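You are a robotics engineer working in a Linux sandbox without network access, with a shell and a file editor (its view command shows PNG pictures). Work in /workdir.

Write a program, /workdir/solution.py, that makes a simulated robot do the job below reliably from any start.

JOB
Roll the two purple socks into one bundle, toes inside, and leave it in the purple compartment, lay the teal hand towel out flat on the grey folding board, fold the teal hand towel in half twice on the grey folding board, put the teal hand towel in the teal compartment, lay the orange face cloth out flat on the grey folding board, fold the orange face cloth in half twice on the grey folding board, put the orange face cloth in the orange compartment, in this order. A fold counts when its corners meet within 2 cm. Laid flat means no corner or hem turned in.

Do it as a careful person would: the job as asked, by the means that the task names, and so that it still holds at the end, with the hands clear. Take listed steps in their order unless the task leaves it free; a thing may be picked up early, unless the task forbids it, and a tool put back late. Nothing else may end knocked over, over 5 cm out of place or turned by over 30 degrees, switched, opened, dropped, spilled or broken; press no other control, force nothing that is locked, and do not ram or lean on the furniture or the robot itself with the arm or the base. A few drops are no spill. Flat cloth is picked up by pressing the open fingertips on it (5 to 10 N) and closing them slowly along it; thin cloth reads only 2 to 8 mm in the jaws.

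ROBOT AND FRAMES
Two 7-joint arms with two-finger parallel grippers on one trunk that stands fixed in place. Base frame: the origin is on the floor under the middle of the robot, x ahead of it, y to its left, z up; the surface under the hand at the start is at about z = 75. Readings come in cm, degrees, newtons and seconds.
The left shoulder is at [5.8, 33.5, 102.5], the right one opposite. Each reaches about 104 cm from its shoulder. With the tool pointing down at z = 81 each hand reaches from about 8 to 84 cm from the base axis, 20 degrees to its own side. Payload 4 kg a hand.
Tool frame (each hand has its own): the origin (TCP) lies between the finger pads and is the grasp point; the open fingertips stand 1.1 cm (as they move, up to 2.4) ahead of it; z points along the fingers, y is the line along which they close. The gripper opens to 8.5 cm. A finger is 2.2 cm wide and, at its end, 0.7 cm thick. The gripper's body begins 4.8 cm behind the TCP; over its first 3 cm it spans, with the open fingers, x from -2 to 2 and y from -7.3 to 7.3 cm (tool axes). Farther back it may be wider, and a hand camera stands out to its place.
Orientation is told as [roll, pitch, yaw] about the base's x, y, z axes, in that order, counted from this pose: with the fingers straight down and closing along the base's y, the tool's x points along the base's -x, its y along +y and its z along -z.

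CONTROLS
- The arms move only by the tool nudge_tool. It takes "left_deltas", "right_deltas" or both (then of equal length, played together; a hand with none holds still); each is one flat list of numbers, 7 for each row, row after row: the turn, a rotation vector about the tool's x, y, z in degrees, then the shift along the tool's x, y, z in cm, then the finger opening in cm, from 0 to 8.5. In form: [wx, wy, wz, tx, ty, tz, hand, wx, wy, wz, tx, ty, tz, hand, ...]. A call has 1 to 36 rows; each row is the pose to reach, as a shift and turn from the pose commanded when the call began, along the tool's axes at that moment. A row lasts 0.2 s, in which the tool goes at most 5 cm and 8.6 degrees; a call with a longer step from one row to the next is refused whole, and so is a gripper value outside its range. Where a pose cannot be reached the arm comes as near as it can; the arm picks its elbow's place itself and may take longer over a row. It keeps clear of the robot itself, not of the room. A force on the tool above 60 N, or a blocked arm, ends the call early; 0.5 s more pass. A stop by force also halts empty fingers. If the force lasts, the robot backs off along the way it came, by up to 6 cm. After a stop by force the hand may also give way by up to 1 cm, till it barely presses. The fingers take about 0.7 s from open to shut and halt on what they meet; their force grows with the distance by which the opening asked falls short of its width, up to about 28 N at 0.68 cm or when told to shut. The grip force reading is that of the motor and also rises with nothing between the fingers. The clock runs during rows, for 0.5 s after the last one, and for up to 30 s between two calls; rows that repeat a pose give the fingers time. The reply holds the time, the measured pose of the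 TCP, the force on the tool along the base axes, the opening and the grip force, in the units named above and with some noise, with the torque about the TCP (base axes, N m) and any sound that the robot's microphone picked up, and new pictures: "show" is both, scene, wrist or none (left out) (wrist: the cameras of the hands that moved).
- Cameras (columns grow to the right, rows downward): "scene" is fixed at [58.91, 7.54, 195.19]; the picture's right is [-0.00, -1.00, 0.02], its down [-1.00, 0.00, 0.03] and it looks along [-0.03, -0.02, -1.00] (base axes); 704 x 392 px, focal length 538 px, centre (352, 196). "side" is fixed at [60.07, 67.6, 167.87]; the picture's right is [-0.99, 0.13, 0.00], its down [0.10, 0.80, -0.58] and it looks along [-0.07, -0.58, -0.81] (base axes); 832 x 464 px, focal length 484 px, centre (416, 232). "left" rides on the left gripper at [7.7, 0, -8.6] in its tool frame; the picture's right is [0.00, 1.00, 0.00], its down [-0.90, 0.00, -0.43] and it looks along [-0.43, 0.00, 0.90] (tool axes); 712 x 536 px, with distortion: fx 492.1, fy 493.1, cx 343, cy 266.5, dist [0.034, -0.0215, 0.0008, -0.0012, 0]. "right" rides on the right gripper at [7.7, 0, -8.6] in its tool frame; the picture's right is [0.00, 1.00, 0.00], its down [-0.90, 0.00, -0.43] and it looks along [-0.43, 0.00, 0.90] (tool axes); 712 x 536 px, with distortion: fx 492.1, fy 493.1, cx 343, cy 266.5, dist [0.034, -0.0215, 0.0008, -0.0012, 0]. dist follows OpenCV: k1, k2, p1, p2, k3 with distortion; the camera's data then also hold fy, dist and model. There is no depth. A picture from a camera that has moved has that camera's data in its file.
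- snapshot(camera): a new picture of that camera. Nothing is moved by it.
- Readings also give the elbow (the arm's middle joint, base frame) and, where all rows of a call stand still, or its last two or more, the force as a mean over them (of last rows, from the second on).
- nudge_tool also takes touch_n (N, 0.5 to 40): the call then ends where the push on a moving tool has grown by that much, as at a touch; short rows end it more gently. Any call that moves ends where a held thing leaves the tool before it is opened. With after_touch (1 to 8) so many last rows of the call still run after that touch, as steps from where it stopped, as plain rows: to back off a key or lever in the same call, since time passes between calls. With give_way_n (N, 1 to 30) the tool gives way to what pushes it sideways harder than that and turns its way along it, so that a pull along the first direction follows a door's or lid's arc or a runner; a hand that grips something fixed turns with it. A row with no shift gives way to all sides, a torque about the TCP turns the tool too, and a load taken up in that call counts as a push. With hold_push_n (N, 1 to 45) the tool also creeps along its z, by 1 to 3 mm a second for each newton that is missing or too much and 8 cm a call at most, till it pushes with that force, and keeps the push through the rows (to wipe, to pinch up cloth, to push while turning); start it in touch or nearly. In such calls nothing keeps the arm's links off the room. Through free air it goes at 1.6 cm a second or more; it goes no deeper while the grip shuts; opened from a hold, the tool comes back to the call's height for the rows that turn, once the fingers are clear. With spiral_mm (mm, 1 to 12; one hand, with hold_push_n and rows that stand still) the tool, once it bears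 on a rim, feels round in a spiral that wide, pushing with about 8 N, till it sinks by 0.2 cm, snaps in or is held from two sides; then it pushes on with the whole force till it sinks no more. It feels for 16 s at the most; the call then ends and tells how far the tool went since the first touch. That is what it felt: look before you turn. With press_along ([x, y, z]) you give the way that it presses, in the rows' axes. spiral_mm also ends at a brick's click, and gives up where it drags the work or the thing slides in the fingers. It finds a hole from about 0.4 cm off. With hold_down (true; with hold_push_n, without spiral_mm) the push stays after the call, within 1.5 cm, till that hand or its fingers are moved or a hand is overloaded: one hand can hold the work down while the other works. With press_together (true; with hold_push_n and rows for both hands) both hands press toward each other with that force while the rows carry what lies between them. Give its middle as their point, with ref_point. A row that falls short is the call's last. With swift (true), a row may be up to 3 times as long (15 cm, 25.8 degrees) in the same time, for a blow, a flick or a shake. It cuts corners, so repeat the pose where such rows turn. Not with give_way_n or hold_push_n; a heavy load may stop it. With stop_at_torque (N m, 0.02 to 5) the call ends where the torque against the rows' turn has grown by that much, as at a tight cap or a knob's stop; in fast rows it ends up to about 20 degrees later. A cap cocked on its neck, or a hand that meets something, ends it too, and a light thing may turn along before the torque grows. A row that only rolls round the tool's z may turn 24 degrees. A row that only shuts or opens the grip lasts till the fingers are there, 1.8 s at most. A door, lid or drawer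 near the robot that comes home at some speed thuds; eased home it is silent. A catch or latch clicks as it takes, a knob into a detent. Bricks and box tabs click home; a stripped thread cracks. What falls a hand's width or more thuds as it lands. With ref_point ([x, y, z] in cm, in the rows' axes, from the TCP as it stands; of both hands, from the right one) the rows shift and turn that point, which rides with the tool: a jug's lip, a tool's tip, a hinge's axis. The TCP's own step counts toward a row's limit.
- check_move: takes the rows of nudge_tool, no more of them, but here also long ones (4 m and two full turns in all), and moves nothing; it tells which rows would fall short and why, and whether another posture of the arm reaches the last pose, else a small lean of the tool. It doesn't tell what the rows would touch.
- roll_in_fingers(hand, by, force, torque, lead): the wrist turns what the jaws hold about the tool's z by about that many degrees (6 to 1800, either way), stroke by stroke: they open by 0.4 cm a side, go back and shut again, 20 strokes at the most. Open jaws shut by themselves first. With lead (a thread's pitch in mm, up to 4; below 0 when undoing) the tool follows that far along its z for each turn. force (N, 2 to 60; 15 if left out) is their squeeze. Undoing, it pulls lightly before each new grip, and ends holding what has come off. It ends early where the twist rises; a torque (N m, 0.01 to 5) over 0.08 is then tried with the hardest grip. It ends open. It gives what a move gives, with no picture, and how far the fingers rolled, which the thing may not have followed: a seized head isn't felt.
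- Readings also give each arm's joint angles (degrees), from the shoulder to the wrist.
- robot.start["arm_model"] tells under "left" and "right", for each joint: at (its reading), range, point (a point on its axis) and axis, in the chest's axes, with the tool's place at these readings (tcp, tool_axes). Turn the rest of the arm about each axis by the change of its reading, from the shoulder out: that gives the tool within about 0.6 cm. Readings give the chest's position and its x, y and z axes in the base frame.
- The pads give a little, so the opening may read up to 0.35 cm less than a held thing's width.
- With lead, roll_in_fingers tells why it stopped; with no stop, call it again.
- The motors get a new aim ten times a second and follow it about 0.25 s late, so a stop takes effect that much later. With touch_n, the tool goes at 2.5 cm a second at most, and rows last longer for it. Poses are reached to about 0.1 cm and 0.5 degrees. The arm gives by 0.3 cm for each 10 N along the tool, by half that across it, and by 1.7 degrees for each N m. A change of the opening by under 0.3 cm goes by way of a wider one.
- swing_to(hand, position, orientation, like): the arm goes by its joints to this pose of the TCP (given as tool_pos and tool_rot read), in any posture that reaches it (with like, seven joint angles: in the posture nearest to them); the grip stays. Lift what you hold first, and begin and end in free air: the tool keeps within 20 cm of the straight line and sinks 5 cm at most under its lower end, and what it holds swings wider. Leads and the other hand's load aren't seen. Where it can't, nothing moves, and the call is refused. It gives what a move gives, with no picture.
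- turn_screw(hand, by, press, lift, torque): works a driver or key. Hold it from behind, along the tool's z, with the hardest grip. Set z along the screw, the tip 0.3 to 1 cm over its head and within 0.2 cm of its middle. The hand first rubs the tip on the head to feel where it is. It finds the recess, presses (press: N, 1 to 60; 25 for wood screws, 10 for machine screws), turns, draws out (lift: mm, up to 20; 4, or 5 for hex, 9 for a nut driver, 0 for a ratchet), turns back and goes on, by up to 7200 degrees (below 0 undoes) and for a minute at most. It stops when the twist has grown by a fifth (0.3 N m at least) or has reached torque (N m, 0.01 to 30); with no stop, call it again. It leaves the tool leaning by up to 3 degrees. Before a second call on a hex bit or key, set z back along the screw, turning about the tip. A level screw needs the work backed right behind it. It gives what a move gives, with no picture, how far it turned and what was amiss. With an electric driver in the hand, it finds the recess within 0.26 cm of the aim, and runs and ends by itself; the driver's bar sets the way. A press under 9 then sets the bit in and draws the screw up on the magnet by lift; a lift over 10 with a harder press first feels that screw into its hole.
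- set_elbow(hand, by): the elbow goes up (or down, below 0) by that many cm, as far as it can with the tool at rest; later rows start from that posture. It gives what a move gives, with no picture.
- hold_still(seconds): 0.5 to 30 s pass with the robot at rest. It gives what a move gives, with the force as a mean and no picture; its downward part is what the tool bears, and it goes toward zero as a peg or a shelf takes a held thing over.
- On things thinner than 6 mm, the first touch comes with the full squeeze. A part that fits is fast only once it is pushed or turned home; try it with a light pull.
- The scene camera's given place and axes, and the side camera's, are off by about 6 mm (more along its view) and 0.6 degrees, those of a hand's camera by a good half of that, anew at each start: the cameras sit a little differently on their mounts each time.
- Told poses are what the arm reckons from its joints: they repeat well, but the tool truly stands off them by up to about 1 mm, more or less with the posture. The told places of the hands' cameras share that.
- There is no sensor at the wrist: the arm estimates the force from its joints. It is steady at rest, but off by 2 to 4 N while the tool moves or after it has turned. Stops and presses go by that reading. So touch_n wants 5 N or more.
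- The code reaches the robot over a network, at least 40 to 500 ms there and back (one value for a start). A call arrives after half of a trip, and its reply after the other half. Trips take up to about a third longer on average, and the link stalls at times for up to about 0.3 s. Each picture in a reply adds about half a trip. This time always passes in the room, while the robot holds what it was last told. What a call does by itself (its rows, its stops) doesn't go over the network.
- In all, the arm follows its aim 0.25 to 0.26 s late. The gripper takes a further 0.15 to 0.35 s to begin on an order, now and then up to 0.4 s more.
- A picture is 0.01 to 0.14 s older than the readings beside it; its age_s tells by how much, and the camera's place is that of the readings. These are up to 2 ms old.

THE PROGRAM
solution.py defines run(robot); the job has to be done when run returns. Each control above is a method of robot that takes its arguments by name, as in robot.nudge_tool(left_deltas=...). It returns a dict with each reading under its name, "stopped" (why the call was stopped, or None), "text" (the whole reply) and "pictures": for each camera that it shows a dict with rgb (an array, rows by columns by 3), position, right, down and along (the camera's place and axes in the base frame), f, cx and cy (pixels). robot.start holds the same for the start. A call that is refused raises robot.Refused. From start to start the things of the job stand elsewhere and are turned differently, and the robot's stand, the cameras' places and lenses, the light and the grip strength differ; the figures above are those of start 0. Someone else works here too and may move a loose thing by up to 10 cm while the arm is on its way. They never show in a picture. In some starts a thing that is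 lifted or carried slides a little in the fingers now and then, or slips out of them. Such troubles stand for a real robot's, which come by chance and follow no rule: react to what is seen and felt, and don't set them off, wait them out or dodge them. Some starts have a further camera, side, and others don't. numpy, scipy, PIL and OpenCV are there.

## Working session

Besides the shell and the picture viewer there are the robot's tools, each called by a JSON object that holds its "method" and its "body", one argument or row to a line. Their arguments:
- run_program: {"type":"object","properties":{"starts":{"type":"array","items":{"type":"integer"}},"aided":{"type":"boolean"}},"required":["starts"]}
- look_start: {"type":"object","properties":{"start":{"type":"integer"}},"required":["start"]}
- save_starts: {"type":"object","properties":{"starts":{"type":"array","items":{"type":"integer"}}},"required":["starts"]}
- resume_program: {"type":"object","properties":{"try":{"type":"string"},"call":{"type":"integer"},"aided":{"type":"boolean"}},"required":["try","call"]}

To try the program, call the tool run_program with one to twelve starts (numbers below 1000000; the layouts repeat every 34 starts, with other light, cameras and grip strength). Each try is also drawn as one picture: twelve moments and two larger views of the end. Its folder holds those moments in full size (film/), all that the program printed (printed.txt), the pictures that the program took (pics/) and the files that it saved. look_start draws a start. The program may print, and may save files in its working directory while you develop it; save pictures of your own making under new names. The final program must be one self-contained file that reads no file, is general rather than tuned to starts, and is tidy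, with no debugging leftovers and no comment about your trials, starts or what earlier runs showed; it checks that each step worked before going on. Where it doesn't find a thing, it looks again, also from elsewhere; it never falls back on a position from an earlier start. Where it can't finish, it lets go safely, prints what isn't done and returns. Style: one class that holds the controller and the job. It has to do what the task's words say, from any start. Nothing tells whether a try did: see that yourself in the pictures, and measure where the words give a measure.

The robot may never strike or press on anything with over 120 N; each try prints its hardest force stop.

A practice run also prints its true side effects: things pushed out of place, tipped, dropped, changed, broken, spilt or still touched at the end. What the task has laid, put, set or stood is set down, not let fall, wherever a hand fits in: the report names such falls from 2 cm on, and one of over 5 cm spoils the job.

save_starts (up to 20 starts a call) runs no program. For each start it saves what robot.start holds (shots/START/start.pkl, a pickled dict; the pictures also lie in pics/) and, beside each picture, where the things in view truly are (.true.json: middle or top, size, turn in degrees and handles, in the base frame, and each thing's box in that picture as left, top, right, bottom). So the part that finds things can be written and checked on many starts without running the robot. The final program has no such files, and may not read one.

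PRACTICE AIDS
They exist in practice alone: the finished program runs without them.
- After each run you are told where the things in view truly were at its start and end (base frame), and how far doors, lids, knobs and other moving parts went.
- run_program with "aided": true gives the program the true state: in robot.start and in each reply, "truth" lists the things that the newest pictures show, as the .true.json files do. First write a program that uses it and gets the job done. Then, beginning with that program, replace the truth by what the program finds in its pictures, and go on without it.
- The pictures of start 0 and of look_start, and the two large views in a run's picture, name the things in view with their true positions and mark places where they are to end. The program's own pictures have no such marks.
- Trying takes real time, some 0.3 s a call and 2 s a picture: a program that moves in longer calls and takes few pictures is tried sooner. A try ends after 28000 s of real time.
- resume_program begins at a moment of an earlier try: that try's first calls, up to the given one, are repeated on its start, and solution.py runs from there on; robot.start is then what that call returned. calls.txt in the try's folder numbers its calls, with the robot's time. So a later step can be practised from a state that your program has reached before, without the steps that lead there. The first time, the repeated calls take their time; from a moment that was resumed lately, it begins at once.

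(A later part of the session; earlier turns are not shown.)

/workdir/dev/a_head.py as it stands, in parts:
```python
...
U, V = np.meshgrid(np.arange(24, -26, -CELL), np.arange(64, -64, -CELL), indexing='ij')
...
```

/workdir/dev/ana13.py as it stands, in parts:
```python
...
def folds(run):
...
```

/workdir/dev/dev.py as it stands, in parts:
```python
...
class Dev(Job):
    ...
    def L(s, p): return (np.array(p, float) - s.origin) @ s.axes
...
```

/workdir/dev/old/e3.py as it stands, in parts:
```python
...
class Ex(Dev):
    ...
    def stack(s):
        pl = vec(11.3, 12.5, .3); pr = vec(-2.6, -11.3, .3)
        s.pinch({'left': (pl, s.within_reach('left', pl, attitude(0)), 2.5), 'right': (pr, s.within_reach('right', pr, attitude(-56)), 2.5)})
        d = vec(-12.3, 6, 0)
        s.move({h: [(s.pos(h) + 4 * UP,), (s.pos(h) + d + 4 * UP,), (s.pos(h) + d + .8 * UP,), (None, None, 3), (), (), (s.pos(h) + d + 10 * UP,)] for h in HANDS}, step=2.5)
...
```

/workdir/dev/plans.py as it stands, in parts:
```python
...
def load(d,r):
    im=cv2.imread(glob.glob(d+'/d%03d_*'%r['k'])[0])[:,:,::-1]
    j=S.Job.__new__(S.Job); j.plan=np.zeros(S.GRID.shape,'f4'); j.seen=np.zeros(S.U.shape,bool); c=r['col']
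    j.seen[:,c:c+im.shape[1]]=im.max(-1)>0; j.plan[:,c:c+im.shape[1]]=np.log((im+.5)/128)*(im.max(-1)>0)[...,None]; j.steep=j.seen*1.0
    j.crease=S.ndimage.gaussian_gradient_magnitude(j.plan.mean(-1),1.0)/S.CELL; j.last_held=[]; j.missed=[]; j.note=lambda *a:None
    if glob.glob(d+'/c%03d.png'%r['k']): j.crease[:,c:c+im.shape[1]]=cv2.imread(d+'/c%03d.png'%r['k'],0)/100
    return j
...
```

View /workdir/pics/m.jpg

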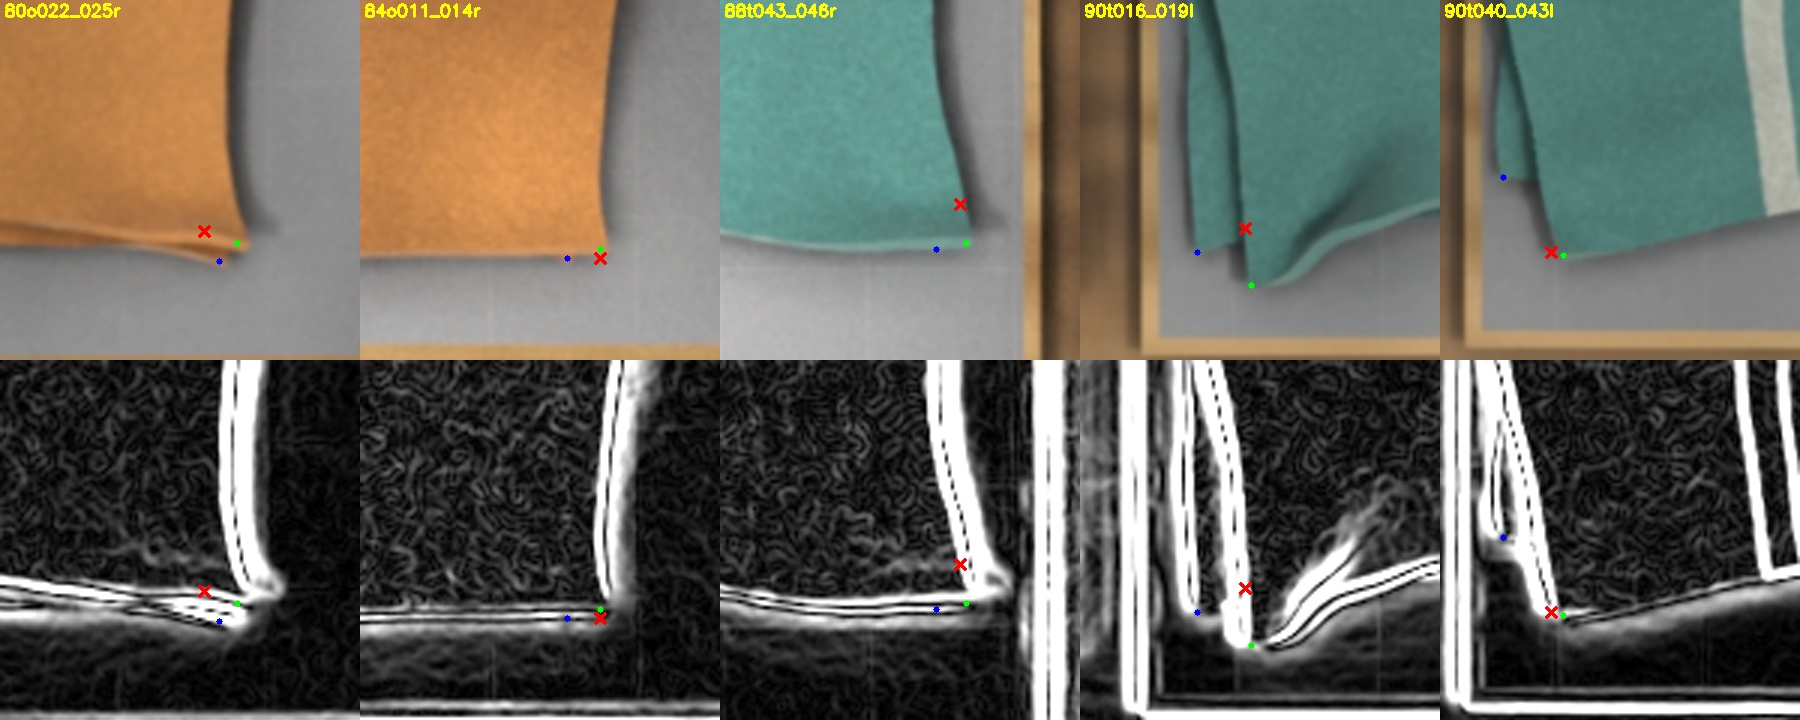

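```bash
cd /workdir/dev; cat > ana15.py <<'E'
from ana13 import *
for run in sys.argv[1:]:
  print('fold1: name, flat est err, base move, top rel. to goal+2.7..., z')
  A=[];St=[]
  for d,name,E in folds(run):
    F=[r for r in E if r['tag']=='first']; g=lambda t:[r for r in E if r['tag']==t and r['stage']=='f1']
    if not F: continue
    K=np.array(E[0]['K']); n=K[0]-K[1]; n/=np.linalg.norm(n); a=np.cross(n,[0,0,1]); L=lambda q:np.array([q@a,q@n]); s=name
    for k,h,lo,up in((0,'left',0,3),(1,'right',1,2)):
        pi,pu=g('pinched')[-1],g('put')[-1]
        s+=' | K%s mv%s pin%s o%.2f hold%s land%s'%(f(L(K[lo]-E[0]['c'][lo])),f(L(F[0]['c'][lo]-E[0]['c'][lo])),f(L(E[0]['c'][up]-pi['tips'][h])),pu['opening'][h],f(np.r_[L(pu['c'][up]-pu['tips'][h]),pu['c'][up][2]-pu['tips'][h][2]]),f(L(F[0]['c'][up]-pu['tips'][h])))
    print(s)
    for i,r in enumerate(E):
        if r['tag']=='stroke':
            nx=[x for x in E[i:] if x['tag']=='first']
            if not nx: continue
            for k,h,lo,up in((0,'left',0,3),(1,'right',1,2)):
                if h in r['strokes']: St.append((name,h,L(np.array(r['strokes'][h][2])),L(nx[0]['c'][up]-r['c'][up]),L(nx[0]['c'][lo]-r['c'][lo])))
  import pickle; pickle.dump(St,open('strokes.pkl','wb'))
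E
python3 ana15.py 014; python3 - <<'E'
import pickle,numpy as np
St=pickle.load(open('/workdir/dev/strokes.pkl','rb'))
f=lambda a:'('+','.join('%4.1f'%x for x in a)+')'
rows=['%s%s c%s t%s b%s'%(n,h[0],f(c),f(t),f(b)) for n,h,c,t,b in St]
for i in range(0,len(rows),3): print(' | '.join(rows[i:i+3]))
E
```

```text
fold1: name, flat est err, base move, top rel. to goal+2.7..., z
79t016 | K(-0.1,-0.1) mv(-0.1,-0.0) pin( 2.2, 1.8) o0.24 hold( 0.1, 1.5, 0.3) land(-0.6, 1.3) | K(-0.1,-0.1) mv( 0.2,-0.1) pin( 1.8,-1.9) o0.36 hold(-0.1,-1.4, 0.6) land(-1.8,-0.8)
80o022 | K( 0.1,-0.0) mv( 0.3, 0.1) pin( 2.1, 1.9) o0.23 hold(-0.1, 1.6, 0.8) land(-1.1, 1.6) | K(-0.2,-0.0) mv( 0.2,-0.3) pin( 2.3,-1.7) o0.55 hold(-0.0,-1.5,-0.1) land(-2.3,-1.5)
80o035 | K(-0.1,-0.1) mv( 0.0, 0.0) pin( 2.2, 1.7) o0.23 hold(-0.0, 1.3, 0.9) land(-1.1, 1.6) | K(-0.5,-0.4) mv(-0.1,-0.6) pin( 2.4,-1.7) o0.37 hold(-0.0,-1.6,-0.2) land(-2.2,-1.7)
80o066 | K(-0.1,-0.1) mv(-0.1,-0.0) pin( 2.3, 2.0) o0.55 hold( 0.1, 1.7,-0.5) land(-3.7, 1.8) | K(-0.3, 0.0) mv(-0.1,-0.0) pin( 2.3,-1.7) o0.32 hold( 0.2,-1.6,-0.4) land(-2.2,-1.4)
81t018 | K(-0.0, 0.1) mv(-0.1, 0.1) pin( 2.6, 2.8) o0.35 hold(-0.0, 1.7, 1.1) land(-2.6, 2.6) | K(-0.0,-0.2) mv( 0.1,-0.1) pin( 2.0,-1.7) o0.25 hold(-0.1,-0.2, 1.3) land(-2.1,-0.8)
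82t014 | K(-0.2, 0.0) mv( 0.0, 0.0) pin( 1.8, 1.7) o0.40 hold(-0.1, 1.4, 1.4) land(-1.4, 1.7) | K(-0.2,-0.1) mv( 0.1,-0.1) pin( 2.4,-2.0) o0.40 hold( 0.1,-1.8,-0.2) land(-2.3,-1.4)
82t030 | K(-0.4, 0.0) mv(-0.3, 0.1) pin( 2.3, 2.1) o0.36 hold(-0.0, 0.8, 0.8) land(-2.1, 1.7) | K(-0.3,-0.0) mv(-0.1, 0.1) pin( 2.4,-1.5) o0.23 hold(-0.0,-1.4, 0.3) land(-0.3,-0.9)
82t061 | K(-0.4, 0.1) mv(-0.2,-0.1) pin( 2.2, 1.7) o0.36 hold(-0.0, 1.2, 1.4) land(-1.3, 1.5) | K(-0.2,-0.1) mv(-0.1, 0.0) pin( 2.5,-1.7) o0.40 hold( 0.1,-1.3,-0.2) land(-1.1,-1.9)
83t008 | K(-0.4,-0.1) mv( 0.0, 0.0) pin( 2.1, 2.1) o0.27 hold(-0.0, 1.9, 1.1) land(-1.1, 2.0) | K(-0.5,-0.2) mv(-0.6, 0.0) pin( 2.4,-2.2) o0.39 hold(-0.0,-1.9,-0.2) land(-2.6,-1.5)
83t029 | K(-0.3, 0.1) mv(-0.1, 0.2) pin( 2.3, 2.3) o0.39 hold( 0.1, 2.0,-0.1) land(-3.4, 1.7) | K(-0.3, 0.1) mv( 0.6,-0.2) pin( 2.5,-2.0) o0.27 hold( 0.2,-0.8,-0.5) land(-1.3,-1.5)
83t053 | K(-0.5,-0.0) mv(-0.2, 0.0) pin( 2.2, 2.3) o0.39 hold( 0.1, 1.5,-0.3) land(-3.0, 2.0) | K(-0.5, 0.0) mv(-0.2,-0.1) pin( 2.6,-1.8) o0.27 hold(-0.0,-1.1, 1.6) land(-2.1,-0.8)
84o011 | K(-0.0, 0.1) mv( 0.2, 0.2) pin( 2.5, 1.8) o0.44 hold( 0.1, 1.6,-0.1) land(-2.9, 1.7) | K(-0.0,-0.1) mv(-0.1,-0.1) pin( 2.3,-2.0) o0.44 hold(-0.1,-1.6, 0.5) land(-3.0,-1.6)
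84o039 | K( 0.0, 0.1) mv( 0.2, 0.1) pin( 2.3, 1.9) o0.23 hold(-0.1, 1.1, 1.9) land(-2.7, 1.2) | K(-0.1, 0.0) mv( 0.0, 0.0) pin( 2.2,-2.2) o0.39 hold(-0.1,-0.9, 0.3) land(-3.0,-1.6)
84o059 | K( 0.1, 0.1) mv( 0.0, 0.0) pin( 2.3, 1.8) o0.53 hold(-0.1, 1.0, 1.1) land(-3.6, 1.6) | K(-0.4, 0.1) mv( 0.3,-0.9) pin( 2.4,-2.2) o0.32 hold( 0.1,-1.6,-0.4) land(-3.7,-2.1)
85t017 | K( 0.1, 0.0) mv( 0.0, 0.0) pin( 2.5, 1.8) o0.24 hold(-0.0, 1.3, 0.8) land(-1.1, 1.2) | K(-0.3,-0.2) mv( 0.0, 0.0) pin( 2.0,-1.8) o0.29 hold(-0.1,-1.5, 0.9) land(-0.9,-1.5)
85t028 | K( 0.1, 0.2) mv( 0.0, 0.1) pin( 2.1, 2.0) o0.29 hold(-0.1, 1.3, 1.2) land(-1.7, 1.6) | K( 0.1, 0.0) mv(-0.2, 0.0) pin( 2.1,-2.0) o0.24 hold(-0.1,-1.3, 1.1) land(-0.3,-1.4)
85t042 | K( 0.0,-0.0) mv( 0.2, 0.1) pin( 2.0, 1.8) o0.24 hold(-0.1, 1.4, 1.6) land(-2.1, 1.4) | K( 0.1, 0.1) mv( 0.0,-0.1) pin( 2.0,-2.0) o0.48 hold(-0.1,-1.2, 0.7) land(-1.7,-1.2)
86o009 | K(-0.6,-0.2) mv(-0.7, 0.1) pin( 2.2, 2.1) o0.24 hold(-0.1, 1.0, 0.3) land(-1.9, 2.0) | K( 0.0,-0.3) mv( 0.5,-0.4) pin( 2.4,-1.9) o0.35 hold( 0.2,-1.7,-0.3) land(-2.0,-1.4)
86o036 | K(-0.2,-0.3) mv( 0.0, 0.2) pin( 2.1, 1.8) o0.24 hold( 0.0, 1.3, 1.0) land(-1.9, 1.6) | K(-0.0,-0.1) mv( 0.0, 0.0) pin( 2.3,-2.0) o0.24 hold(-0.0,-1.0, 0.2) land(-1.6,-2.0)
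86o062 | K(-0.2,-0.5) mv(-0.2,-0.0) pin( 1.9, 2.3) o0.35 hold(-0.1, 1.5, 1.6) land(-2.1, 2.0) | K(-0.3,-0.1) mv(-0.2,-0.1) pin( 2.3,-1.9) o0.33 hold(-0.1,-1.3,-0.3) land(-1.6,-1.4)
86o083 | K( 0.1,-0.2) mv( 0.0, 0.0) pin( 2.0, 2.0) o0.33 hold(-0.1, 1.7, 1.5) land(-3.8, 0.7) | K( 0.0, 0.0) mv( 0.0, 0.0) pin( 2.6,-2.0) o0.33 hold(-0.0, 0.0, 0.8) land(-3.0,-2.2)
87o023 | K( 0.0,-0.0) mv( 0.4, 0.3) pin( 2.3, 1.9) o0.31 hold( 0.2, 1.5,-0.3) land(-2.6, 1.9) | K(-0.4, 0.3) mv(-0.8, 0.2) pin( 2.3,-2.4) o0.23 hold(-0.0,-0.9, 0.4) land(-3.3,-0.9)
87o054 | K( 0.0,-0.0) mv( 0.0, 0.0) pin( 2.3, 1.9) o0.29 hold(-0.0, 1.4, 1.5) land(-2.4, 1.5) | K(-0.0, 0.2) mv( 0.0, 0.0) pin( 2.2,-2.1) o0.44 hold(-0.1,-0.8, 0.8) land(-3.1,-1.8)
88t015 | K(-0.1,-0.1) mv(-0.1, 0.0) pin( 2.2, 2.5) o0.48 hold(-0.3, 1.7, 1.4) land(-4.2, 1.4) | K(-0.1,-0.2) mv(-0.1, 0.0) pin( 1.8,-1.7) o0.24 hold(-0.0,-1.1, 0.9) land(-0.7,-1.0)
88t031 | K(-0.2,-0.1) mv( 0.1,-0.0) pin( 2.0, 1.9) o0.21 hold( 0.2, 1.4,-0.3) land(-3.9, 1.0) | K(-0.1,-0.1) mv(-0.1, 0.0) pin( 1.9,-1.8) o0.36 hold(-0.2,-1.6, 0.6) land(-3.0,-1.5)
88t043 | K(-0.2,-0.1) mv( 0.0, 0.0) pin( 2.2, 1.7) o0.33 hold( 0.1, 1.7,-0.4) land(-2.5, 1.6) | K(-0.1,-0.1) mv( 0.1,-0.1) pin( 2.2,-1.8) o0.36 hold( 0.1,-1.6,-0.6) land(-2.4,-1.4)
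89o009 | K(-0.1,-0.2) mv(-0.3, 0.1) pin( 2.5, 2.0) o0.48 hold( 0.1, 1.8,-0.3) land(-4.2, 1.8) | K( 0.0, 0.2) mv( 0.3,-0.2) pin( 2.4,-2.3) o0.52 hold( 0.0,-1.8,-0.2) land(-2.7,-2.2)
89o037 | K(-0.0,-0.1) mv( 0.2, 0.3) pin( 2.4, 2.0) o0.28 hold(-0.1, 1.3, 1.0) land(-1.6, 1.7) | K(-0.6, 0.3) mv(-0.4,-0.2) pin( 2.3,-2.3) o0.56 hold(-0.3,-1.1, 0.6) land(-2.8,-1.7)
89o067 | K(-0.2,-0.2) mv(-0.0, 0.2) pin( 2.4, 2.0) o0.28 hold( 0.4, 0.7,-1.0) land(-7.3, 0.8) | K(-0.2, 0.3) mv(-0.2,-0.0) pin( 2.6,-2.4) o0.40 hold(-0.1,-0.3, 1.0) land(-3.8,-1.9)
90t016 | K(-0.2, 0.1) mv(-0.1, 0.0) pin( 1.9, 2.2) o0.27 hold(-0.1, 1.0, 1.0) land(-3.4, 0.6) | K(-0.4, 0.1) mv(-0.1, 0.0) pin( 2.7,-1.8) o0.41 hold( 0.1,-1.6,-0.2) land(-2.7,-1.3)
90t040 | K(-0.2, 0.2) mv( 1.4, 1.0) pin( 2.1, 2.1) o0.31 hold( 0.1, 1.3,-0.4) land(-3.1, 1.3) | K(-0.4,-0.0) mv(-0.1,-0.1) pin( 2.5,-2.0) o0.41 hold( 0.0,-1.6,-0.4) land(-2.6,-1.4)
90t062 | K(-0.3,-0.1) mv(-0.1,-0.0) pin( 2.1, 2.1) o0.24 hold(-0.0, 1.3, 0.6) land(-2.2, 1.6) | K(-0.3, 0.0) mv(-0.1,-0.0) pin( 2.7,-1.7) o0.24 hold(-0.1, 0.0, 1.5) land(-2.0,-0.9)
79t016l c(-1.1, 0.3) t(-1.4, 0.1) b(-0.2,-0.0) | 79t016r c(-0.9,-0.6) t(-0.3,-0.0) b(-0.3,-0.0) | 79t016r c(-0.8,-0.6) t(-0.3,-0.4) b(-0.0, 0.1)
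80o022l c(-0.7, 0.1) t(-0.9,-0.6) b(-0.3,-0.3) | 80o022r c(-0.8,-2.2) t(-0.6,-1.3) b(-0.3,-0.4) | 80o022r c(-0.3,-1.1) t( 0.5,-1.8) b( 0.0, 0.0)
80o022l c( 0.9, 1.9) t( 1.3, 2.8) b( 0.2, 0.3) | 80o022r c( 0.5,-1.2) t( 1.0,-1.8) b( 0.0, 0.0) | 80o035l c(-0.9, 0.1) t(-1.4, 0.1) b(-0.5,-0.0)
80o035r c(-1.5,-0.2) t(-1.9, 0.2) b(-1.9, 0.5) | 80o035r c(-0.3,-2.2) t( 0.7,-2.5) b( 0.1, 0.0) | 80o035l c( 1.3, 1.6) t( 1.6, 2.1) b( 0.1, 0.0)
80o035r c(-0.1,-1.0) t( 0.0,-0.5) b( 0.0,-0.1) | 80o066r c(-0.3,-1.8) t( 0.1,-2.8) b(-0.4,-1.6) | 80o066l c( 1.3, 0.6) t( 1.9, 1.2) b( 0.5, 0.1)
80o066r c(-0.7,-1.2) t( 0.1,-1.2) b(-0.1,-0.1) | 80o066l c( 1.3, 0.7) t( 1.9, 1.5) b( 0.3, 0.0) | 81t018l c( 0.7, 0.1) t( 0.5, 0.1) b( 0.0, 0.0)
81t018l c(-0.9,-0.7) t(-1.6,-1.1) b( 0.0, 0.0) | 82t014l c(-1.6,-0.2) t(-1.4,-0.7) b(-1.2,-0.5) | 82t014l c(-1.2,-0.1) t(-1.0,-0.2) b(-0.5,-0.3)
82t014r c(-0.7,-0.1) t(-0.2, 0.2) b(-0.1, 0.0) | 82t030l c(-0.7, 0.5) t(-0.3, 0.3) b( 0.0, 0.0) | 82t030r c(-1.3,-0.4) t(-1.3,-0.0) b(-1.5, 0.5)
82t030l c(-1.2,-0.2) t(-1.2,-0.7) b(-0.1,-0.1) | 82t030r c(-1.3,-0.4) t(-0.1,-0.0) b(-0.1,-0.0) | 82t030r c(-1.3,-0.4) t(-0.9, 0.1) b(-0.1,-0.0)
82t061l c(-1.2,-0.1) t(-1.9,-0.5) b(-1.7,-0.7) | 82t061r c(-1.3, 0.3) t(-1.2, 0.9) b(-0.3, 0.3) | 82t061l c(-0.8,-0.3) t(-1.0,-0.8) b(-0.5,-0.4)
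82t061r c(-0.9, 0.1) t(-0.2, 0.1) b(-0.2, 0.1) | 83t008l c(-0.8,-0.1) t(-1.2,-0.3) b(-0.4, 0.1) | 83t029l c( 0.9, 0.2) t( 1.5, 0.8) b( 0.5, 0.1)
83t029r c(-0.7, 0.3) t(-1.2, 0.8) b(-0.3, 0.2) | 83t053r c( 0.6,-0.5) t( 0.5,-0.4) b( 0.1,-0.1) | 83t053l c( 0.7,-0.3) t( 0.7, 0.1) b( 0.5, 0.1)
84o011r c(-0.1,-1.7) t( 0.5,-2.2) b(-0.1,-0.3) | 84o011l c( 1.2, 1.9) t( 1.6, 2.7) b( 0.2, 0.2) | 84o011r c( 0.6,-1.0) t( 1.4,-1.8) b( 0.1,-0.1)
84o011l c( 1.2, 1.3) t( 1.3, 1.7) b( 0.1, 0.1) | 84o011r c(-1.1,-0.2) t(-1.9, 1.8) b(-0.3, 0.6) | 84o039l c( 1.1, 0.7) t( 1.8, 1.5) b( 0.1,-0.0)
84o059l c( 0.8,-0.0) t( 0.5, 0.4) b( 0.1, 0.1) | 84o059r c( 1.6, 0.8) t( 1.0, 0.0) b( 0.0,-0.1) | 84o059r c( 1.2, 0.8) t( 2.4, 0.1) b( 1.6, 0.0)
85t017l c(-0.7, 0.5) t(-0.8, 0.6) b(-0.2, 0.1) | 85t017r c(-2.4,-0.0) t(-2.3, 0.7) b(-1.8, 0.7) | 85t017r c(-1.6,-0.3) t(-1.7,-0.0) b(-0.6,-0.0)
85t028r c(-1.6,-0.0) t(-0.9, 0.4) b( 0.0, 0.0) | 85t028r c(-0.9,-0.3) t(-0.3, 0.2) b(-0.2, 0.1) | 85t042r c(-1.9,-0.1) t(-0.8, 0.4) b(-0.3, 0.1)
85t042r c(-1.3,-0.3) t(-0.1,-0.0) b( 0.0, 0.0) | 85t042r c(-1.1,-0.4) t( 0.0, 0.0) b( 0.0, 0.0) | 85t042r c(-1.3,-0.3) t(-0.1, 0.1) b(-0.2, 0.1)
86o036l c( 0.2, 0.7) t( 0.2, 1.0) b( 0.1, 0.1) | 86o036r c(-0.1, 0.7) t(-0.5, 1.1) b( 0.0, 0.1) | 86o062r c(-0.7, 0.2) t(-0.9, 0.3) b(-0.2,-0.0)
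86o083l c( 1.6, 1.0) t( 1.9, 1.6) b( 0.7, 0.3) | 86o083l c( 0.7,-0.0) t( 1.2,-0.4) b( 0.0, 0.0) | 86o083r c( 0.5,-0.7) t( 0.5,-0.6) b( 0.3,-0.3)
86o083l c(-1.0, 0.4) t(-1.5, 0.5) b(-0.2, 0.1) | 87o023r c( 1.8,-0.7) t( 2.6,-1.4) b( 0.7,-0.2) | 87o023l c( 0.6, 0.7) t( 0.6, 0.8) b( 0.0, 0.0)
87o023r c(-0.7, 0.0) t(-1.0, 0.6) b(-0.3, 0.1) | 88t015l c( 1.3, 0.8) t( 1.8, 1.0) b( 0.4, 0.2) | 88t015r c(-1.5,-0.5) t(-1.1, 0.4) b( 0.0, 0.1)
88t015r c(-0.6,-0.7) t( 0.0, 0.0) b(-0.1, 0.0) | 88t043r c(-1.3,-0.1) t( 0.0, 0.0) b( 0.0, 0.0) | 88t043r c(-1.8,-0.2) t( 0.0, 0.0) b( 0.0, 0.0)
88t043r c(-1.6,-0.2) t( 0.1,-0.0) b( 0.0, 0.0) | 88t043r c(-1.3,-0.1) t(-0.2, 0.1) b( 0.0, 0.0) | 89o009l c( 0.8, 0.4) t( 0.9, 0.8) b( 0.1, 0.1)
89o009l c( 0.5,-0.5) t( 0.6,-0.6) b( 0.1,-0.1) | 89o067l c( 5.2,-0.1) t( 4.2, 1.3) b( 0.5, 0.1) | 89o067r c( 1.2, 0.4) t( 1.4, 0.3) b( 0.4, 0.2)
89o067l c( 3.3,-0.7) t( 4.4, 0.3) b( 0.6, 0.2) | 89o067l c(-2.1,-0.3) t(-3.2,-0.8) b(-0.8,-0.2) | 89o067r c( 1.1,-1.0) t( 1.5,-1.7) b( 0.2,-0.3)
90t016l c(-1.7, 0.9) t(-1.4, 1.4) b( 0.0, 0.1) | 90t040l c( 1.0, 0.3) t( 1.5, 0.7) b( 0.0, 0.0) | 90t062r c( 0.4,-0.6) t( 0.2,-0.3) b( 0.0, 0.0)
```

```bash
cd /workdir/dev; ls /workdir/runs | sed 's/_start.*//' | uniq -c | tr '\n' ' '; for r in 009 010 011 012 013; do echo $r; cat /workdir/runs/${r}_start*/data.jsonl 2>/dev/null | python3 -c "
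import sys,json,collections
c=collections.Counter((r.get('stage'),r['tag']) for r in map(json.loads,sys.stdin)); print({k:v for k,v in c.items() if k[0] not in('flat','fetch','stack','roll')})"; done; grep -n "def draw" -A8 e9.py e10.py | cut -c1-260; head -5 /workdir/runs/014_start86/calls.txt; grep -n "first\|SURVEY\|BOARD" /workdir/runs/014_start86/log.txt | head -6 | cut -c1-220
```

```text
      1 003       4 004       5 005       6 006      12 007      12 008       1 009       1 010      12 011      12 012      12 013      12 014 009
{('f1', 'pinched'): 1, ('f1', 'put'): 1, ('f1', 'look'): 2, ('f2', 'pinched'): 1, ('f2', 'put'): 1, ('f2', 'at'): 2, ('stow', 'pinched'): 1, ('stow', 'hanging'): 1, ('stow', 'put'): 1, ('stow', 'at'): 1}
010
{('f1', 'pinched'): 1, ('f1', 'put'): 1, ('f1', 'look'): 1, ('f2', 'pinched'): 1, ('f2', 'put'): 1, ('f2', 'at'): 3, ('stow', 'pinched'): 1, ('stow', 'hanging'): 1, ('stow', 'put'): 1, ('stow', 'at'): 1}
011
{('', 'at'): 24, ('sstow', 'at'): 22, ('f1', 'pinched'): 29, ('f1', 'put'): 29, ('f1', 'look'): 87, ('f1', 'stroke'): 58, ('f2', 'look'): 5, ('f2', 'stroke'): 32, ('f2', 'pinched'): 27, ('f2', 'put'): 27, ('f2', 'at'): 55, ('stow', 'pinched'): 22, ('stow', 'hanging'): 22, ('stow', 'put'): 22, ('stow', 'at'): 22}
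012
{('', 'at'): 24, ('f1', 'pinched'): 18, ('f1', 'put'): 18, ('f1', 'axes'): 18, ('f1', 'look'): 38, ('f1', 'stroke'): 20, ('f2', 'pinched'): 18, ('f2', 'put'): 18, ('f2', 'axes'): 18, ('f2', 'look'): 26, ('f2', 'oblique'): 17, ('stow', 'before'): 47, ('stow', 'pinched'): 45, ('stow', 'hanging'): 45, ('stow', 'put'): 45, ('stow', 'at'): 19, ('stow', 'after'): 45, ('stow', 'look'): 26, ('f2', 'stroke'): 8}
013
{('', 'at'): 24, ('f1', 'pinched'): 28, ('f1', 'put'): 28, ('f1', 'look'): 67, ('f1', 'first'): 67, ('f1', 'stroke'): 42, ('f2', 'pinched'): 25, ('f2', 'put'): 25, ('f2', 'at'): 41, ('f2', 'second'): 41, ('f2', 'stroke'): 18, ('stow', 'before'): 38, ('stow', 'pinched'): 38, ('stow', 'hanging'): 38, ('stow', 'put'): 38, ('stow', 'goal'): 38, ('stow', 'at'): 42, ('stow', 'after'): 38, ('stow', 'stroke'): 4, ('stow', 'stroked'): 4}
e9.py:1:def draw(rng):
e9.py-2-    c = lambda *a: a[rng.integers(len(a))]
e9.py-3-    k1, k2 = c((4, 'none'), (4, 'sweep'), (4, 'pat'), (22, 'none'), (22, 'pat')), c((8, 'sweep'), (8, 'pat'), (35, 'none'), (35, 'pat'))
e9.py-4-    return dict(lead=0.8, first=dict(cant=k1[0], finish=k1[1], height=c(1.5, 2.0), inside=2.7),
e9.py-5-                second=dict(depth=c(3.0, 3.6), cant=k2[0], finish=k2[1], height=2.6 if k2[0] < 20 else 2.0, aside=c(2.5, 4.5)), push=c(2, 4), spot=c(1.7, 3.5))
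e9.py:6:def draw_stow(rng, kind):
e9.py-7-    c = lambda *a: a[rng.integers(len(a))]
e9.py-8-    return dict(kind=kind, depth=c(3.2, 4.4), cant=c(7, 14), tilt=c(0, 15), mode=c('hang', 'wall'), aside=c(0, 0, -2), height=c(1.6, 2.4))
e9.py-9-class Full(Dev):
e9.py-10-    def tc(s): return true_corners(s)[s.order] * [1, 1, 0]
e9.py-11-    def turn_down(s, grips, goals, W, top):
e9.py-12-        paths = {}
e9.py-13-        for h, goal in goals.items():
e9.py-14-            start = at(s.tip(h), 0)
--
e10.py:1:def draw(rng):
e10.py-2-    c = lambda *a: a[rng.integers(len(a))]
e10.py-3-    return dict(second=dict(aside=c(3.0, 4.5)), push=c(2, 3))
e10.py:4:def draw_stow(rng):
e10.py-5-    c = lambda *a: a[rng.integers(len(a))]
e10.py-6-    kind = c('A', 'A', 'end', 'end', 'diag')
e10.py-7-    if kind == 'A': return dict(kind=kind, depth=c(3.2, 4.4), tilt=c(0, -25), height=c(1.0, 2.0), open=c(4.5, 8.5), finish='none', aside=0)
e10.py-8-    return dict(kind=kind, depth=c(4.4, 5.4) + (kind == 'diag'), tilt=c(0, 20), height=c(1.6, 2.6), open=4.5, finish=c('none', 'sweep'), aside=c(1.5, 3.2))
e10.py-9-class Full(Dev):
e10.py-10-    def tc(s): return true_corners(s)[s.order] * [1, 1, 0]
e10.py-11-    def stroke(s, strokes, z): s.record('stroke', strokes=strokes); s.log('STROKE', {h: np.round(x[2][:2], 1).tolist() for h, x in strokes.items()}); super().stroke(strokes, z)
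e10.py-12-    def note(s, tag, *a):
1 16.4 s swing_to
2 21.0 s nudge_tool
3 22.1 s nudge_tool
4 24.9 s nudge_tool
5 26.2 s nudge_tool
15:[ 49.9   91 #13] SURVEY score 1.03 fit [-0.06, 0.26, -1.87, 18.49, 21.49, -0.16, 0.11, -0.7, -0.13, -0.42, -0.47, 0.29, -0.39, -0.6, -0.2, 0.1, -0.21] rms 0.028 469
16:[ 49.9   91 #13] BOARD ERR [0.07, 0.04, 0.02] -0.13
110:[200.4  998 #66] NOTE first [-15.4   7.8 -15.4   6.7 -13.6 -15.9 -13.3 -16.6] 1.1805346088684123
111:[200.4  998 #66] TRUE first d12 [[-15.4, 6.7, 1.5], [-13.4, -16.6, 1.8], [-13.6, -16.0, 0.5], [-15.5, 7.5, 1.4]] open 0.5 top 1.9
306:[437.5 2002 #157] NOTE first [-14.7   7.2 -14.8   5.6 -13.9 -16.8 -13.8 -18.5] 1.686366446246932
307:[437.5 2002 #157] TRUE first d39 [[-13.7, -18.3, 0.4], [-14.7, 5.7, 1.5], [-14.6, 7.2, 0.5], [-14.1, -16.7, 0.3]] open 0.53 top 2.0
```

```bash
cd /workdir/dev; cat > ana16.py <<'E'
from ana13 import *
S=[];V=[]
for run in '011','012','013','014':
  for d in sorted(glob.glob('/workdir/runs/%s_start*'%run)):
    R=[r for r in map(json.loads,open(d+'/data.jsonl')) if r['true']]
    for i,r in enumerate(R):
        if r['stage']=='f2' and r['tag']=='pinched':
            b=np.array(r['true'][0]['c']); h=[h for h in('left','right') if r['opening'][h]<2][0]; g=np.array(r['tips'][h])
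            prev=np.array(R[i-1]['true'][0]['c']); dist=np.linalg.norm(prev-g,axis=1); mv=list(np.argsort(dist)[:2]); st=list(np.argsort(dist)[2:])
            f1=[x for x in R[:i] if x['stage']=='f1' and x['tag']=='pinched'][-1]; top=list(np.argsort(-np.array(f1['true'][0]['c'])[:,0])[:2])
            try: ids=[[k for k in st if k not in top][0],[k for k in st if k in top][0],[k for k in mv if k in top][0],[k for k in mv if k not in top][0]]
            except IndexError: continue
            n=prev[ids[0]]-prev[ids[3]]; n[2]=0; n/=np.linalg.norm(n); a=np.cross(n,[0,0,1]); a*=-np.sign(a[0]); L=lambda q:np.stack([q@a,q@n],-1)  # outward coordinates
            seq=[]
            for x in R[i+1:]:
                if x['stage']!='f2' or x['tag']=='pinched': break
                seq.append(x)
            after=[x for x in seq if x['tag'] in('at','look')]
            if not after: continue
            c=np.array(after[0]['true'][0]['c'])[ids]; p=prev[ids]
            skew=L(c[2]-c[3])-L(p[2]-p[3])*[1,-1]
            P=(r.get('P') or {}).get('second',{})
            V.append((run,r['what'][0],P.get('cant'),P.get('depth'),P.get('finish'),P.get('aside'),r['opening'][h],*skew))
            for k,x in enumerate(seq):
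                if x['tag']=='stroke':
                    nx=[y for y in seq[k:] if y['tag'] in('at','look')]
                    if nx:
                        c0=np.array(x['true'][0]['c'])[ids]; c1=np.array(nx[0]['true'][0]['c'])[ids]; sh=L(np.array(list(x['strokes'].values())[0][-1])) if 'strokes' in x else np.zeros(2)
                        sp=lambda c:np.linalg.norm(c[:,None,:2]-c[None,:,:2],axis=-1).max()
                        S.append((sh,L(c1-c0),sp(c0),sp(c1),L(c0[2]-c0[3]),run))
for sh,m,s0,s1,k,run in S:
    if m[3][1]>.4: print(run,'c',f(sh),'L3-L4',f(k),'mv',*map(f,m),'%.1f>%.1f'%(s0,s1))
import collections
G=collections.defaultdict(list)
for v in V: G[(v[0],v[2],v[3]) if v[0]=='011' else (v[0],v[1],v[5])].append(v[6:])
for k in sorted(G,key=str): x=np.array(G[k]); print(k,len(x),np.round(np.median(x,0),2),' '.join('%.2f:%.1f'%(o,s) for o,_,s in sorted(x.tolist())))
E
python3 ana16.py
```

```text
011 c ( 1.0, 0.8) L3-L4 ( 1.0, 3.1) mv (-0.0, 0.1) ( 0.1, 0.1) ( 0.2, 0.1) ( 1.4, 1.0) 3.2>2.3
011 c ( 3.8, 1.5) L3-L4 ( 3.8, 0.5) mv ( 0.1, 0.0) ( 3.5,-0.4) ( 4.6,-0.2) ( 5.9, 0.5) 4.2>4.1
011 c ( 0.8, 1.4) L3-L4 (-0.4, 3.0) mv ( 0.0, 0.0) ( 0.1, 0.6) ( 0.1, 1.1) ( 0.7, 2.4) 3.0>2.2
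011 c ( 0.0, 0.6) L3-L4 ( 0.5, 2.3) mv ( 0.0, 0.1) ( 0.0, 0.0) ( 0.0, 0.1) ( 0.1, 0.7) 2.3>2.3
012 c (-0.5, 0.8) L3-L4 ( 0.7, 1.4) mv ( 0.0, 0.0) (-0.1, 0.1) ( 0.0, 0.1) (-0.6, 1.0) 1.9>1.5
012 c (-0.0, 1.0) L3-L4 ( 0.6, 2.1) mv ( 0.0, 0.0) (-0.1, 0.5) (-0.0, 0.6) (-0.1, 1.2) 2.4>1.7
012 c (-0.4, 0.8) L3-L4 (-0.8, 2.6) mv ( 0.0, 0.0) ( 0.0, 0.0) (-0.1, 0.2) (-0.3, 0.6) 2.7>2.3
012 c (-0.7, 0.5) L3-L4 (-0.7, 1.0) mv ( 0.0, 0.0) ( 0.0, 0.0) (-0.0, 0.1) (-0.8, 0.7) 1.9>0.9
013 c (-0.6, 2.0) L3-L4 (-0.5, 1.2) mv (-0.0, 0.2) (-0.6, 1.4) (-1.0, 2.4) (-0.8, 2.6) 2.6>2.4
013 c (-0.2, 1.0) L3-L4 (-0.3, 1.5) mv ( 0.0, 0.1) (-0.1, 0.5) (-0.4, 1.1) (-0.4, 1.5) 1.6>1.7
013 c (-1.8,-0.1) L3-L4 (-1.2, 2.0) mv ( 0.0, 0.0) (-1.2, 0.2) (-1.9, 0.3) (-2.2, 0.5) 2.3>2.3
013 c (-0.4, 0.4) L3-L4 ( 0.0, 1.8) mv ( 0.0, 0.0) (-0.2, 0.3) (-0.2, 0.4) (-0.4, 0.5) 1.8>1.7
013 c (-1.4, 0.3) L3-L4 (-1.0, 1.1) mv ( 0.0, 0.0) (-0.8, 0.4) (-1.1, 0.4) (-1.4, 0.8) 1.8>1.6
013 c (-1.2, 1.0) L3-L4 (-1.4, 1.5) mv (-0.2,-0.0) (-0.3, 0.3) (-1.1, 1.0) (-1.4, 1.6) 2.1>3.2
('011', 8, 3.0) 17 [ 0.6  -0.19  1.88] 0.43:3.4 0.43:3.6 0.43:2.5 0.48:2.9 0.48:2.7 0.52:2.5 0.59:2.2 0.59:1.3 0.60:1.5 0.65:2.2 0.65:1.4 0.65:1.6 0.68:1.9 0.71:1.2 0.72:1.0 0.72:1.4 0.82:1.8
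('011', 8, 3.6) 10 [ 0.7  -0.15  1.77] 0.57:3.7 0.64:3.1 0.67:1.7 0.68:1.4 0.68:1.8 0.72:1.0 0.73:1.6 0.73:2.0 0.82:0.9 0.97:4.1
('012', 'o', 2.5) 3 [ 0.69 -0.49  1.36] 0.52:2.5 0.69:1.2 1.12:1.4
('012', 'o', 4.5) 3 [ 0.67 -0.27  2.26] 0.65:2.4 0.67:1.8 1.20:2.3
('012', 't', 2.5) 6 [0.72 0.19 1.81] 0.51:2.2 0.60:3.0 0.69:1.4 0.76:2.3 0.80:1.4 0.84:1.2
('012', 't', 4.5) 6 [ 0.65 -0.19  2.04] 0.44:2.3 0.60:16.3 0.65:1.9 0.65:2.1 0.66:2.0 0.82:1.1
('013', 'o', 3.0) 9 [ 0.76 -0.13  2.2 ] 0.73:2.2 0.73:2.8 0.75:2.8 0.75:2.5 0.76:2.2 0.76:1.2 0.79:1.6 0.81:2.2 0.81:1.6
('013', 'o', 4.5) 6 [ 0.74 -0.39  2.31] 0.68:2.3 0.68:2.4 0.73:1.8 0.75:2.3 0.79:2.1 0.92:2.5
('013', 't', 3.0) 4 [ 0.8  -0.18  1.67] 0.59:2.0 0.80:1.6 0.80:1.6 0.80:1.7
('013', 't', 4.5) 6 [ 0.7  -0.33  2.12] 0.48:2.2 0.63:2.3 0.68:1.3 0.72:1.9 0.72:2.5 0.78:2.0
('014', 'o', None) 14 [ 0.74 -0.34  2.2 ] 0.60:3.3 0.60:2.6 0.64:2.1 0.69:2.7 0.73:2.3 0.73:1.8 0.73:1.5 0.76:2.5 0.77:4.3 0.80:2.6 0.80:1.2 0.85:2.0 0.97:1.6 1.03:2.1
('014', 't', None) 16 [ 0.64 -0.37  2.52] 0.51:2.9 0.51:1.9 0.51:2.5 0.51:2.6 0.57:2.5 0.57:2.7 0.59:1.4 0.63:3.0 0.64:2.1 0.68:2.0 0.68:2.7 0.72:1.9 0.72:1.6 0.75:1.7 0.75:2.8 0.79:3.5
```

```bash
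cd /workdir/dev; ls old old/*; sed -n 11,75p e9.py | cut -c1-240; grep -n "def turn_over" -A32 old/v13/f_fold.py | cut -c1-200
```

```text
old/core.py
old/d_socks.py
old/dev_old.py
old/e1.py
old/e2.py
old/e3.py
old/e4.py
old/e_cloth.py
old/e_cloth_007.py
old/e_cloth_008.py
old/f_fold.py
old/lib.py

old:
core.py
d_socks.py
dev_old.py
e1.py
e2.py
e3.py
e4.py
e_cloth.py
e_cloth_007.py
e_cloth_008.py
f_fold.py
lib.py
v13

old/v13:
a_head.py
b_arm.py
c_see.py
d_socks.py
dev.py
e_cloth.py
f_fold.py
g_job.py
    def turn_down(s, grips, goals, W, top):
        paths = {}
        for h, goal in goals.items():
            start = at(s.tip(h), 0)
            course, rise = unit(goal - start), length(goal - start) / 2
            paths[h] = [s.fit(h, start + f * (goal - start) + (z * rise + f * W['height']) * UP, tilt(heading(course), -min(W['cant'], 8) * (1 - f) - f * (W['cant'] + min(W['cant'], 8))) @ grips[h][1])
                        for f, z in ((0.08, 0.3), (0.3, 0.72), (0.55, 0.82), (0.8, 0.52), (0.95, 0.16), (1, 0))] + [()]
        s.move(paths, step=2.5, show='wrist'); s.note('put'); s.record('axes', axes={h: s.rot(h)[:, 2] for h in goals})
        ok = all(map(s.holds, goals)); width = 5.0 if W['cant'] < 15 else 3.2
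        for h, goal in goals.items():
            p, upright = s.pos(h), tilt(heading(course), -min(W['cant'], 8)) @ grips[h][1]
            paths[h] = [(p, None, width), (), ()]
            if W['finish'] == 'sweep':
                q = s.fit(h, at(goal + 4.2 * course, top + 0.3), upright, width)
                paths[h] += [q, (q[0] + 0.5 * course + 2 * UP,), (q[0] + 6 * UP,)]
            else:
                paths[h] += [(p - 4 * s.rot(h)[:, 2],)]
                if W['finish'] == 'pat':
                    aim = goal + W.get('over', 0 * UP)
                    paths[h] += [(*s.fit(h, at(aim - 1.5 * course, top + 4.5), upright), 0), (), (), s.fit(h, at(aim - 1.2 * course, top + 1.6), upright),
                                 s.fit(h, at(aim + 0.9 * course, top + 0.5), upright), s.fit(h, at(aim + 1.0 * course, top - 0.1), upright), (), s.fit(h, at(aim + 1.0 * course, top + 5), upright)]
        s.move(paths, step=2.2)
        return ok
    def first(s, colour, flat, lead):
        W, grips, goals = s.P['first'], {}, {}
        for h, (far, near, far_other, near_other) in zip(HANDS, (flat[[3, 0, 2, 1]], flat[[2, 1, 3, 0]])):
            inward, along = unit(near - far), unit(far_other - far)
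            grips[h] = s.edge_grip(far + 1.6 * along, inward, wrap(heading(inward) - 180) + 90 * SIDE[h], 2.7, 4, along)
            goals[h] = near + lead + 1.6 * unit(near_other - near) - W['inside'] * inward
        if not s.pinch(grips):
            s.let_go(HANDS); return False
        s.note('pinched')
        return s.turn_down(grips, goals, W, 1.1)
    def second(s, colour, flat, stay):
        W, hand, other, c = s.P['second'], HANDS[stay], HANDS[1 - stay], s.tc()
        pairs = [c[[0, 3]], c[[1, 2]]]
        ends = [pair.mean(0) - W['aside'] * facing(flat, k)[0] for k, pair in enumerate(pairs)]
        inward = unit(ends[stay] - ends[1 - stay])
        start, goal = (ends[k] + ((pairs[k][0] - ends[k]) @ inward) * inward for k in (1 - stay, stay))
        grips = {hand: s.edge_grip(start, inward, wrap(heading(inward) + 90, 150 * SIDE[hand], 180), W['depth'], 8)}
        s.travel({other: s.park(other)})
        if not s.pinch(grips):
            s.let_go([hand]); return False
        s.note('pinched')
        return s.turn_down(grips, {hand: goal - (W['depth'] - 0.8) * inward}, dict(W, over=(W['aside'] - 1.8) * facing(flat, stay)[0]), 2.2)
    def stroke(s, strokes, z): s.record('stroke', strokes=strokes); s.log('STROKE', {h: np.round(x[1][:2], 1).tolist() for h, x in strokes.items()}); super().stroke(strokes, z)
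    def see_packet(s, colour, where):
        if where == 'bin': s.view_compartment(colour)
        else: s.look(1.6, (s.flat[0] + vec(3, -1, 0), s.flat[0] + vec(6, -CLOTH_SIZE[colour][0] / 2 - 2, 0)), 36)
        c = s.tc(); s.log('PACKET', where, (c[[3, 2, 1]] - c[0])[:, :2].ravel(), 'spread %.2f' % spreadof(c))
        if where == 'bin':
            red, blue, light = s.tints(); inside = np.zeros(U.shape, 'u1'); cv2.fillPoly(inside, [np.stack(cell(s.bins[colour])[::-1], 1).astype('i4')], 1)
            return None
        m = s.cloth(colour)
        return None if m is None or not s.has_size(m, colour, (.5, .5)) else box(m)
    def oblique(s, hand, corner):
        for lean, yaw, dist in ((50, -90 * SIDE[hand], 20), (45, -55 * SIDE[hand], 22)):
            axes = tilt(yaw, lean - 25.5) @ attitude(yaw)
            point = at(corner, 1) - axes @ (dist * CAMERA_AIM + CAMERA) - 4 * way(yaw)
            if s.reaches(hand, point, axes) and s.travel({hand: (point, axes, OPEN)}, show='wrist'):
                p, place, ax = s.camera(hand); s.save('oblique', p['rgb'], 'png'); s.record('oblique', place=place, ax=ax, f=p['f'], fy=p['fy'], cx=p['cx'], cy=p['cy']); return
    def carry(s, colour, W, packet, floor, to):
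        """packet: near left, near right, far right, far left; own corners at near left"""
        out = facing(packet, 0); hand = 'right' if W['kind'] == 'spine' else 'left'; other = HANDS[hand == 'left']
        if W['kind'] in ('spine', 'end'):
32:    def turn_over(self, grips, goals, cant, height):
33-        """Carry the held edges in an arc to their goals and brush them down; whether they stayed in the fingers."""
34-        carry, release = {}, {}
35-        for h, goal in goals.items():
36-            start = at(self.tip(h), 0)
37-            course, rise = unit(goal - start), length(goal - start) / 2
38-            level = tilt(heading(course), -cant) @ grips[h][1]
39-            carry[h] = [self.fit(h, start + f * (goal - start) + (z * rise + f * height) * UP, tilt(heading(course), -cant * f) @ level)
40-                        for f, z in ((0.08, 0.3), (0.3, 0.72), (0.55, 0.82), (0.8, 0.52), (0.95, 0.16), (1, 0))] + [()]
41-            point, axes = self.fit(h, at(goal + 4.2 * course, height - 0.2), level, 5.0)
42-            release[h] = [(None, None, 5.0), (), (), (point, axes), (point + 0.5 * course + 2 * UP,), (point + 6 * UP,)]
43-        self.move(carry, step=2.5)
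44-        held = all(map(self.holds, goals))
45-        self.note('put')
46-        self.move(release, step=2.2)
47-        return held
48-
49-    def stroke(self, strokes, z):
50-        """Slide the upper layers along with closed fingertips; strokes: for each hand the corner, its facing and its shift."""
51-        poses = {}
52-        for h, (corner, outward, shift) in strokes.items():
53-            spot = corner - (3.2 + 4 * (outward @ shift < -0.7) * (np.abs(outward @ shift) > 0.7 * length(shift))) @ outward
54-            poses[h] = self.fit(h, at(spot, z), attitude(90 * SIDE[h], 12 * (len(strokes) - 1), -90 * SIDE[h]))
55-        self.travel({h: (poses[h][0] + 4 * UP, poses[h][1], 0) if h in poses else self.park(h) for h in HANDS})
56-        self.move({h: [poses[h]] for h in poses}, step=1.5)
57-        self.move({h: [()] * 4 + [(self.pos(h) + shift + 0.5 * unit(shift),), (), ()] for h, (_, _, shift) in strokes.items()},
58-                  step=0.4, hold_push_n=self.P['push'])
59-        self.move({h: [(self.pos(h) + 1 * UP,), (self.pos(h) + 6 * UP,)] for h in poses})
60-
61-    def fold_first(self, colour, flat, lead):
62-        """Bring the two far corners onto the near ones, shifted by lead; whether both were held all the way."""
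63-        grips, goals = {}, {}
64-        for h, (far, near, far_other, near_other) in zip(HANDS, (flat[[3, 0, 2, 1]], flat[[2, 1, 3, 0]])):
```

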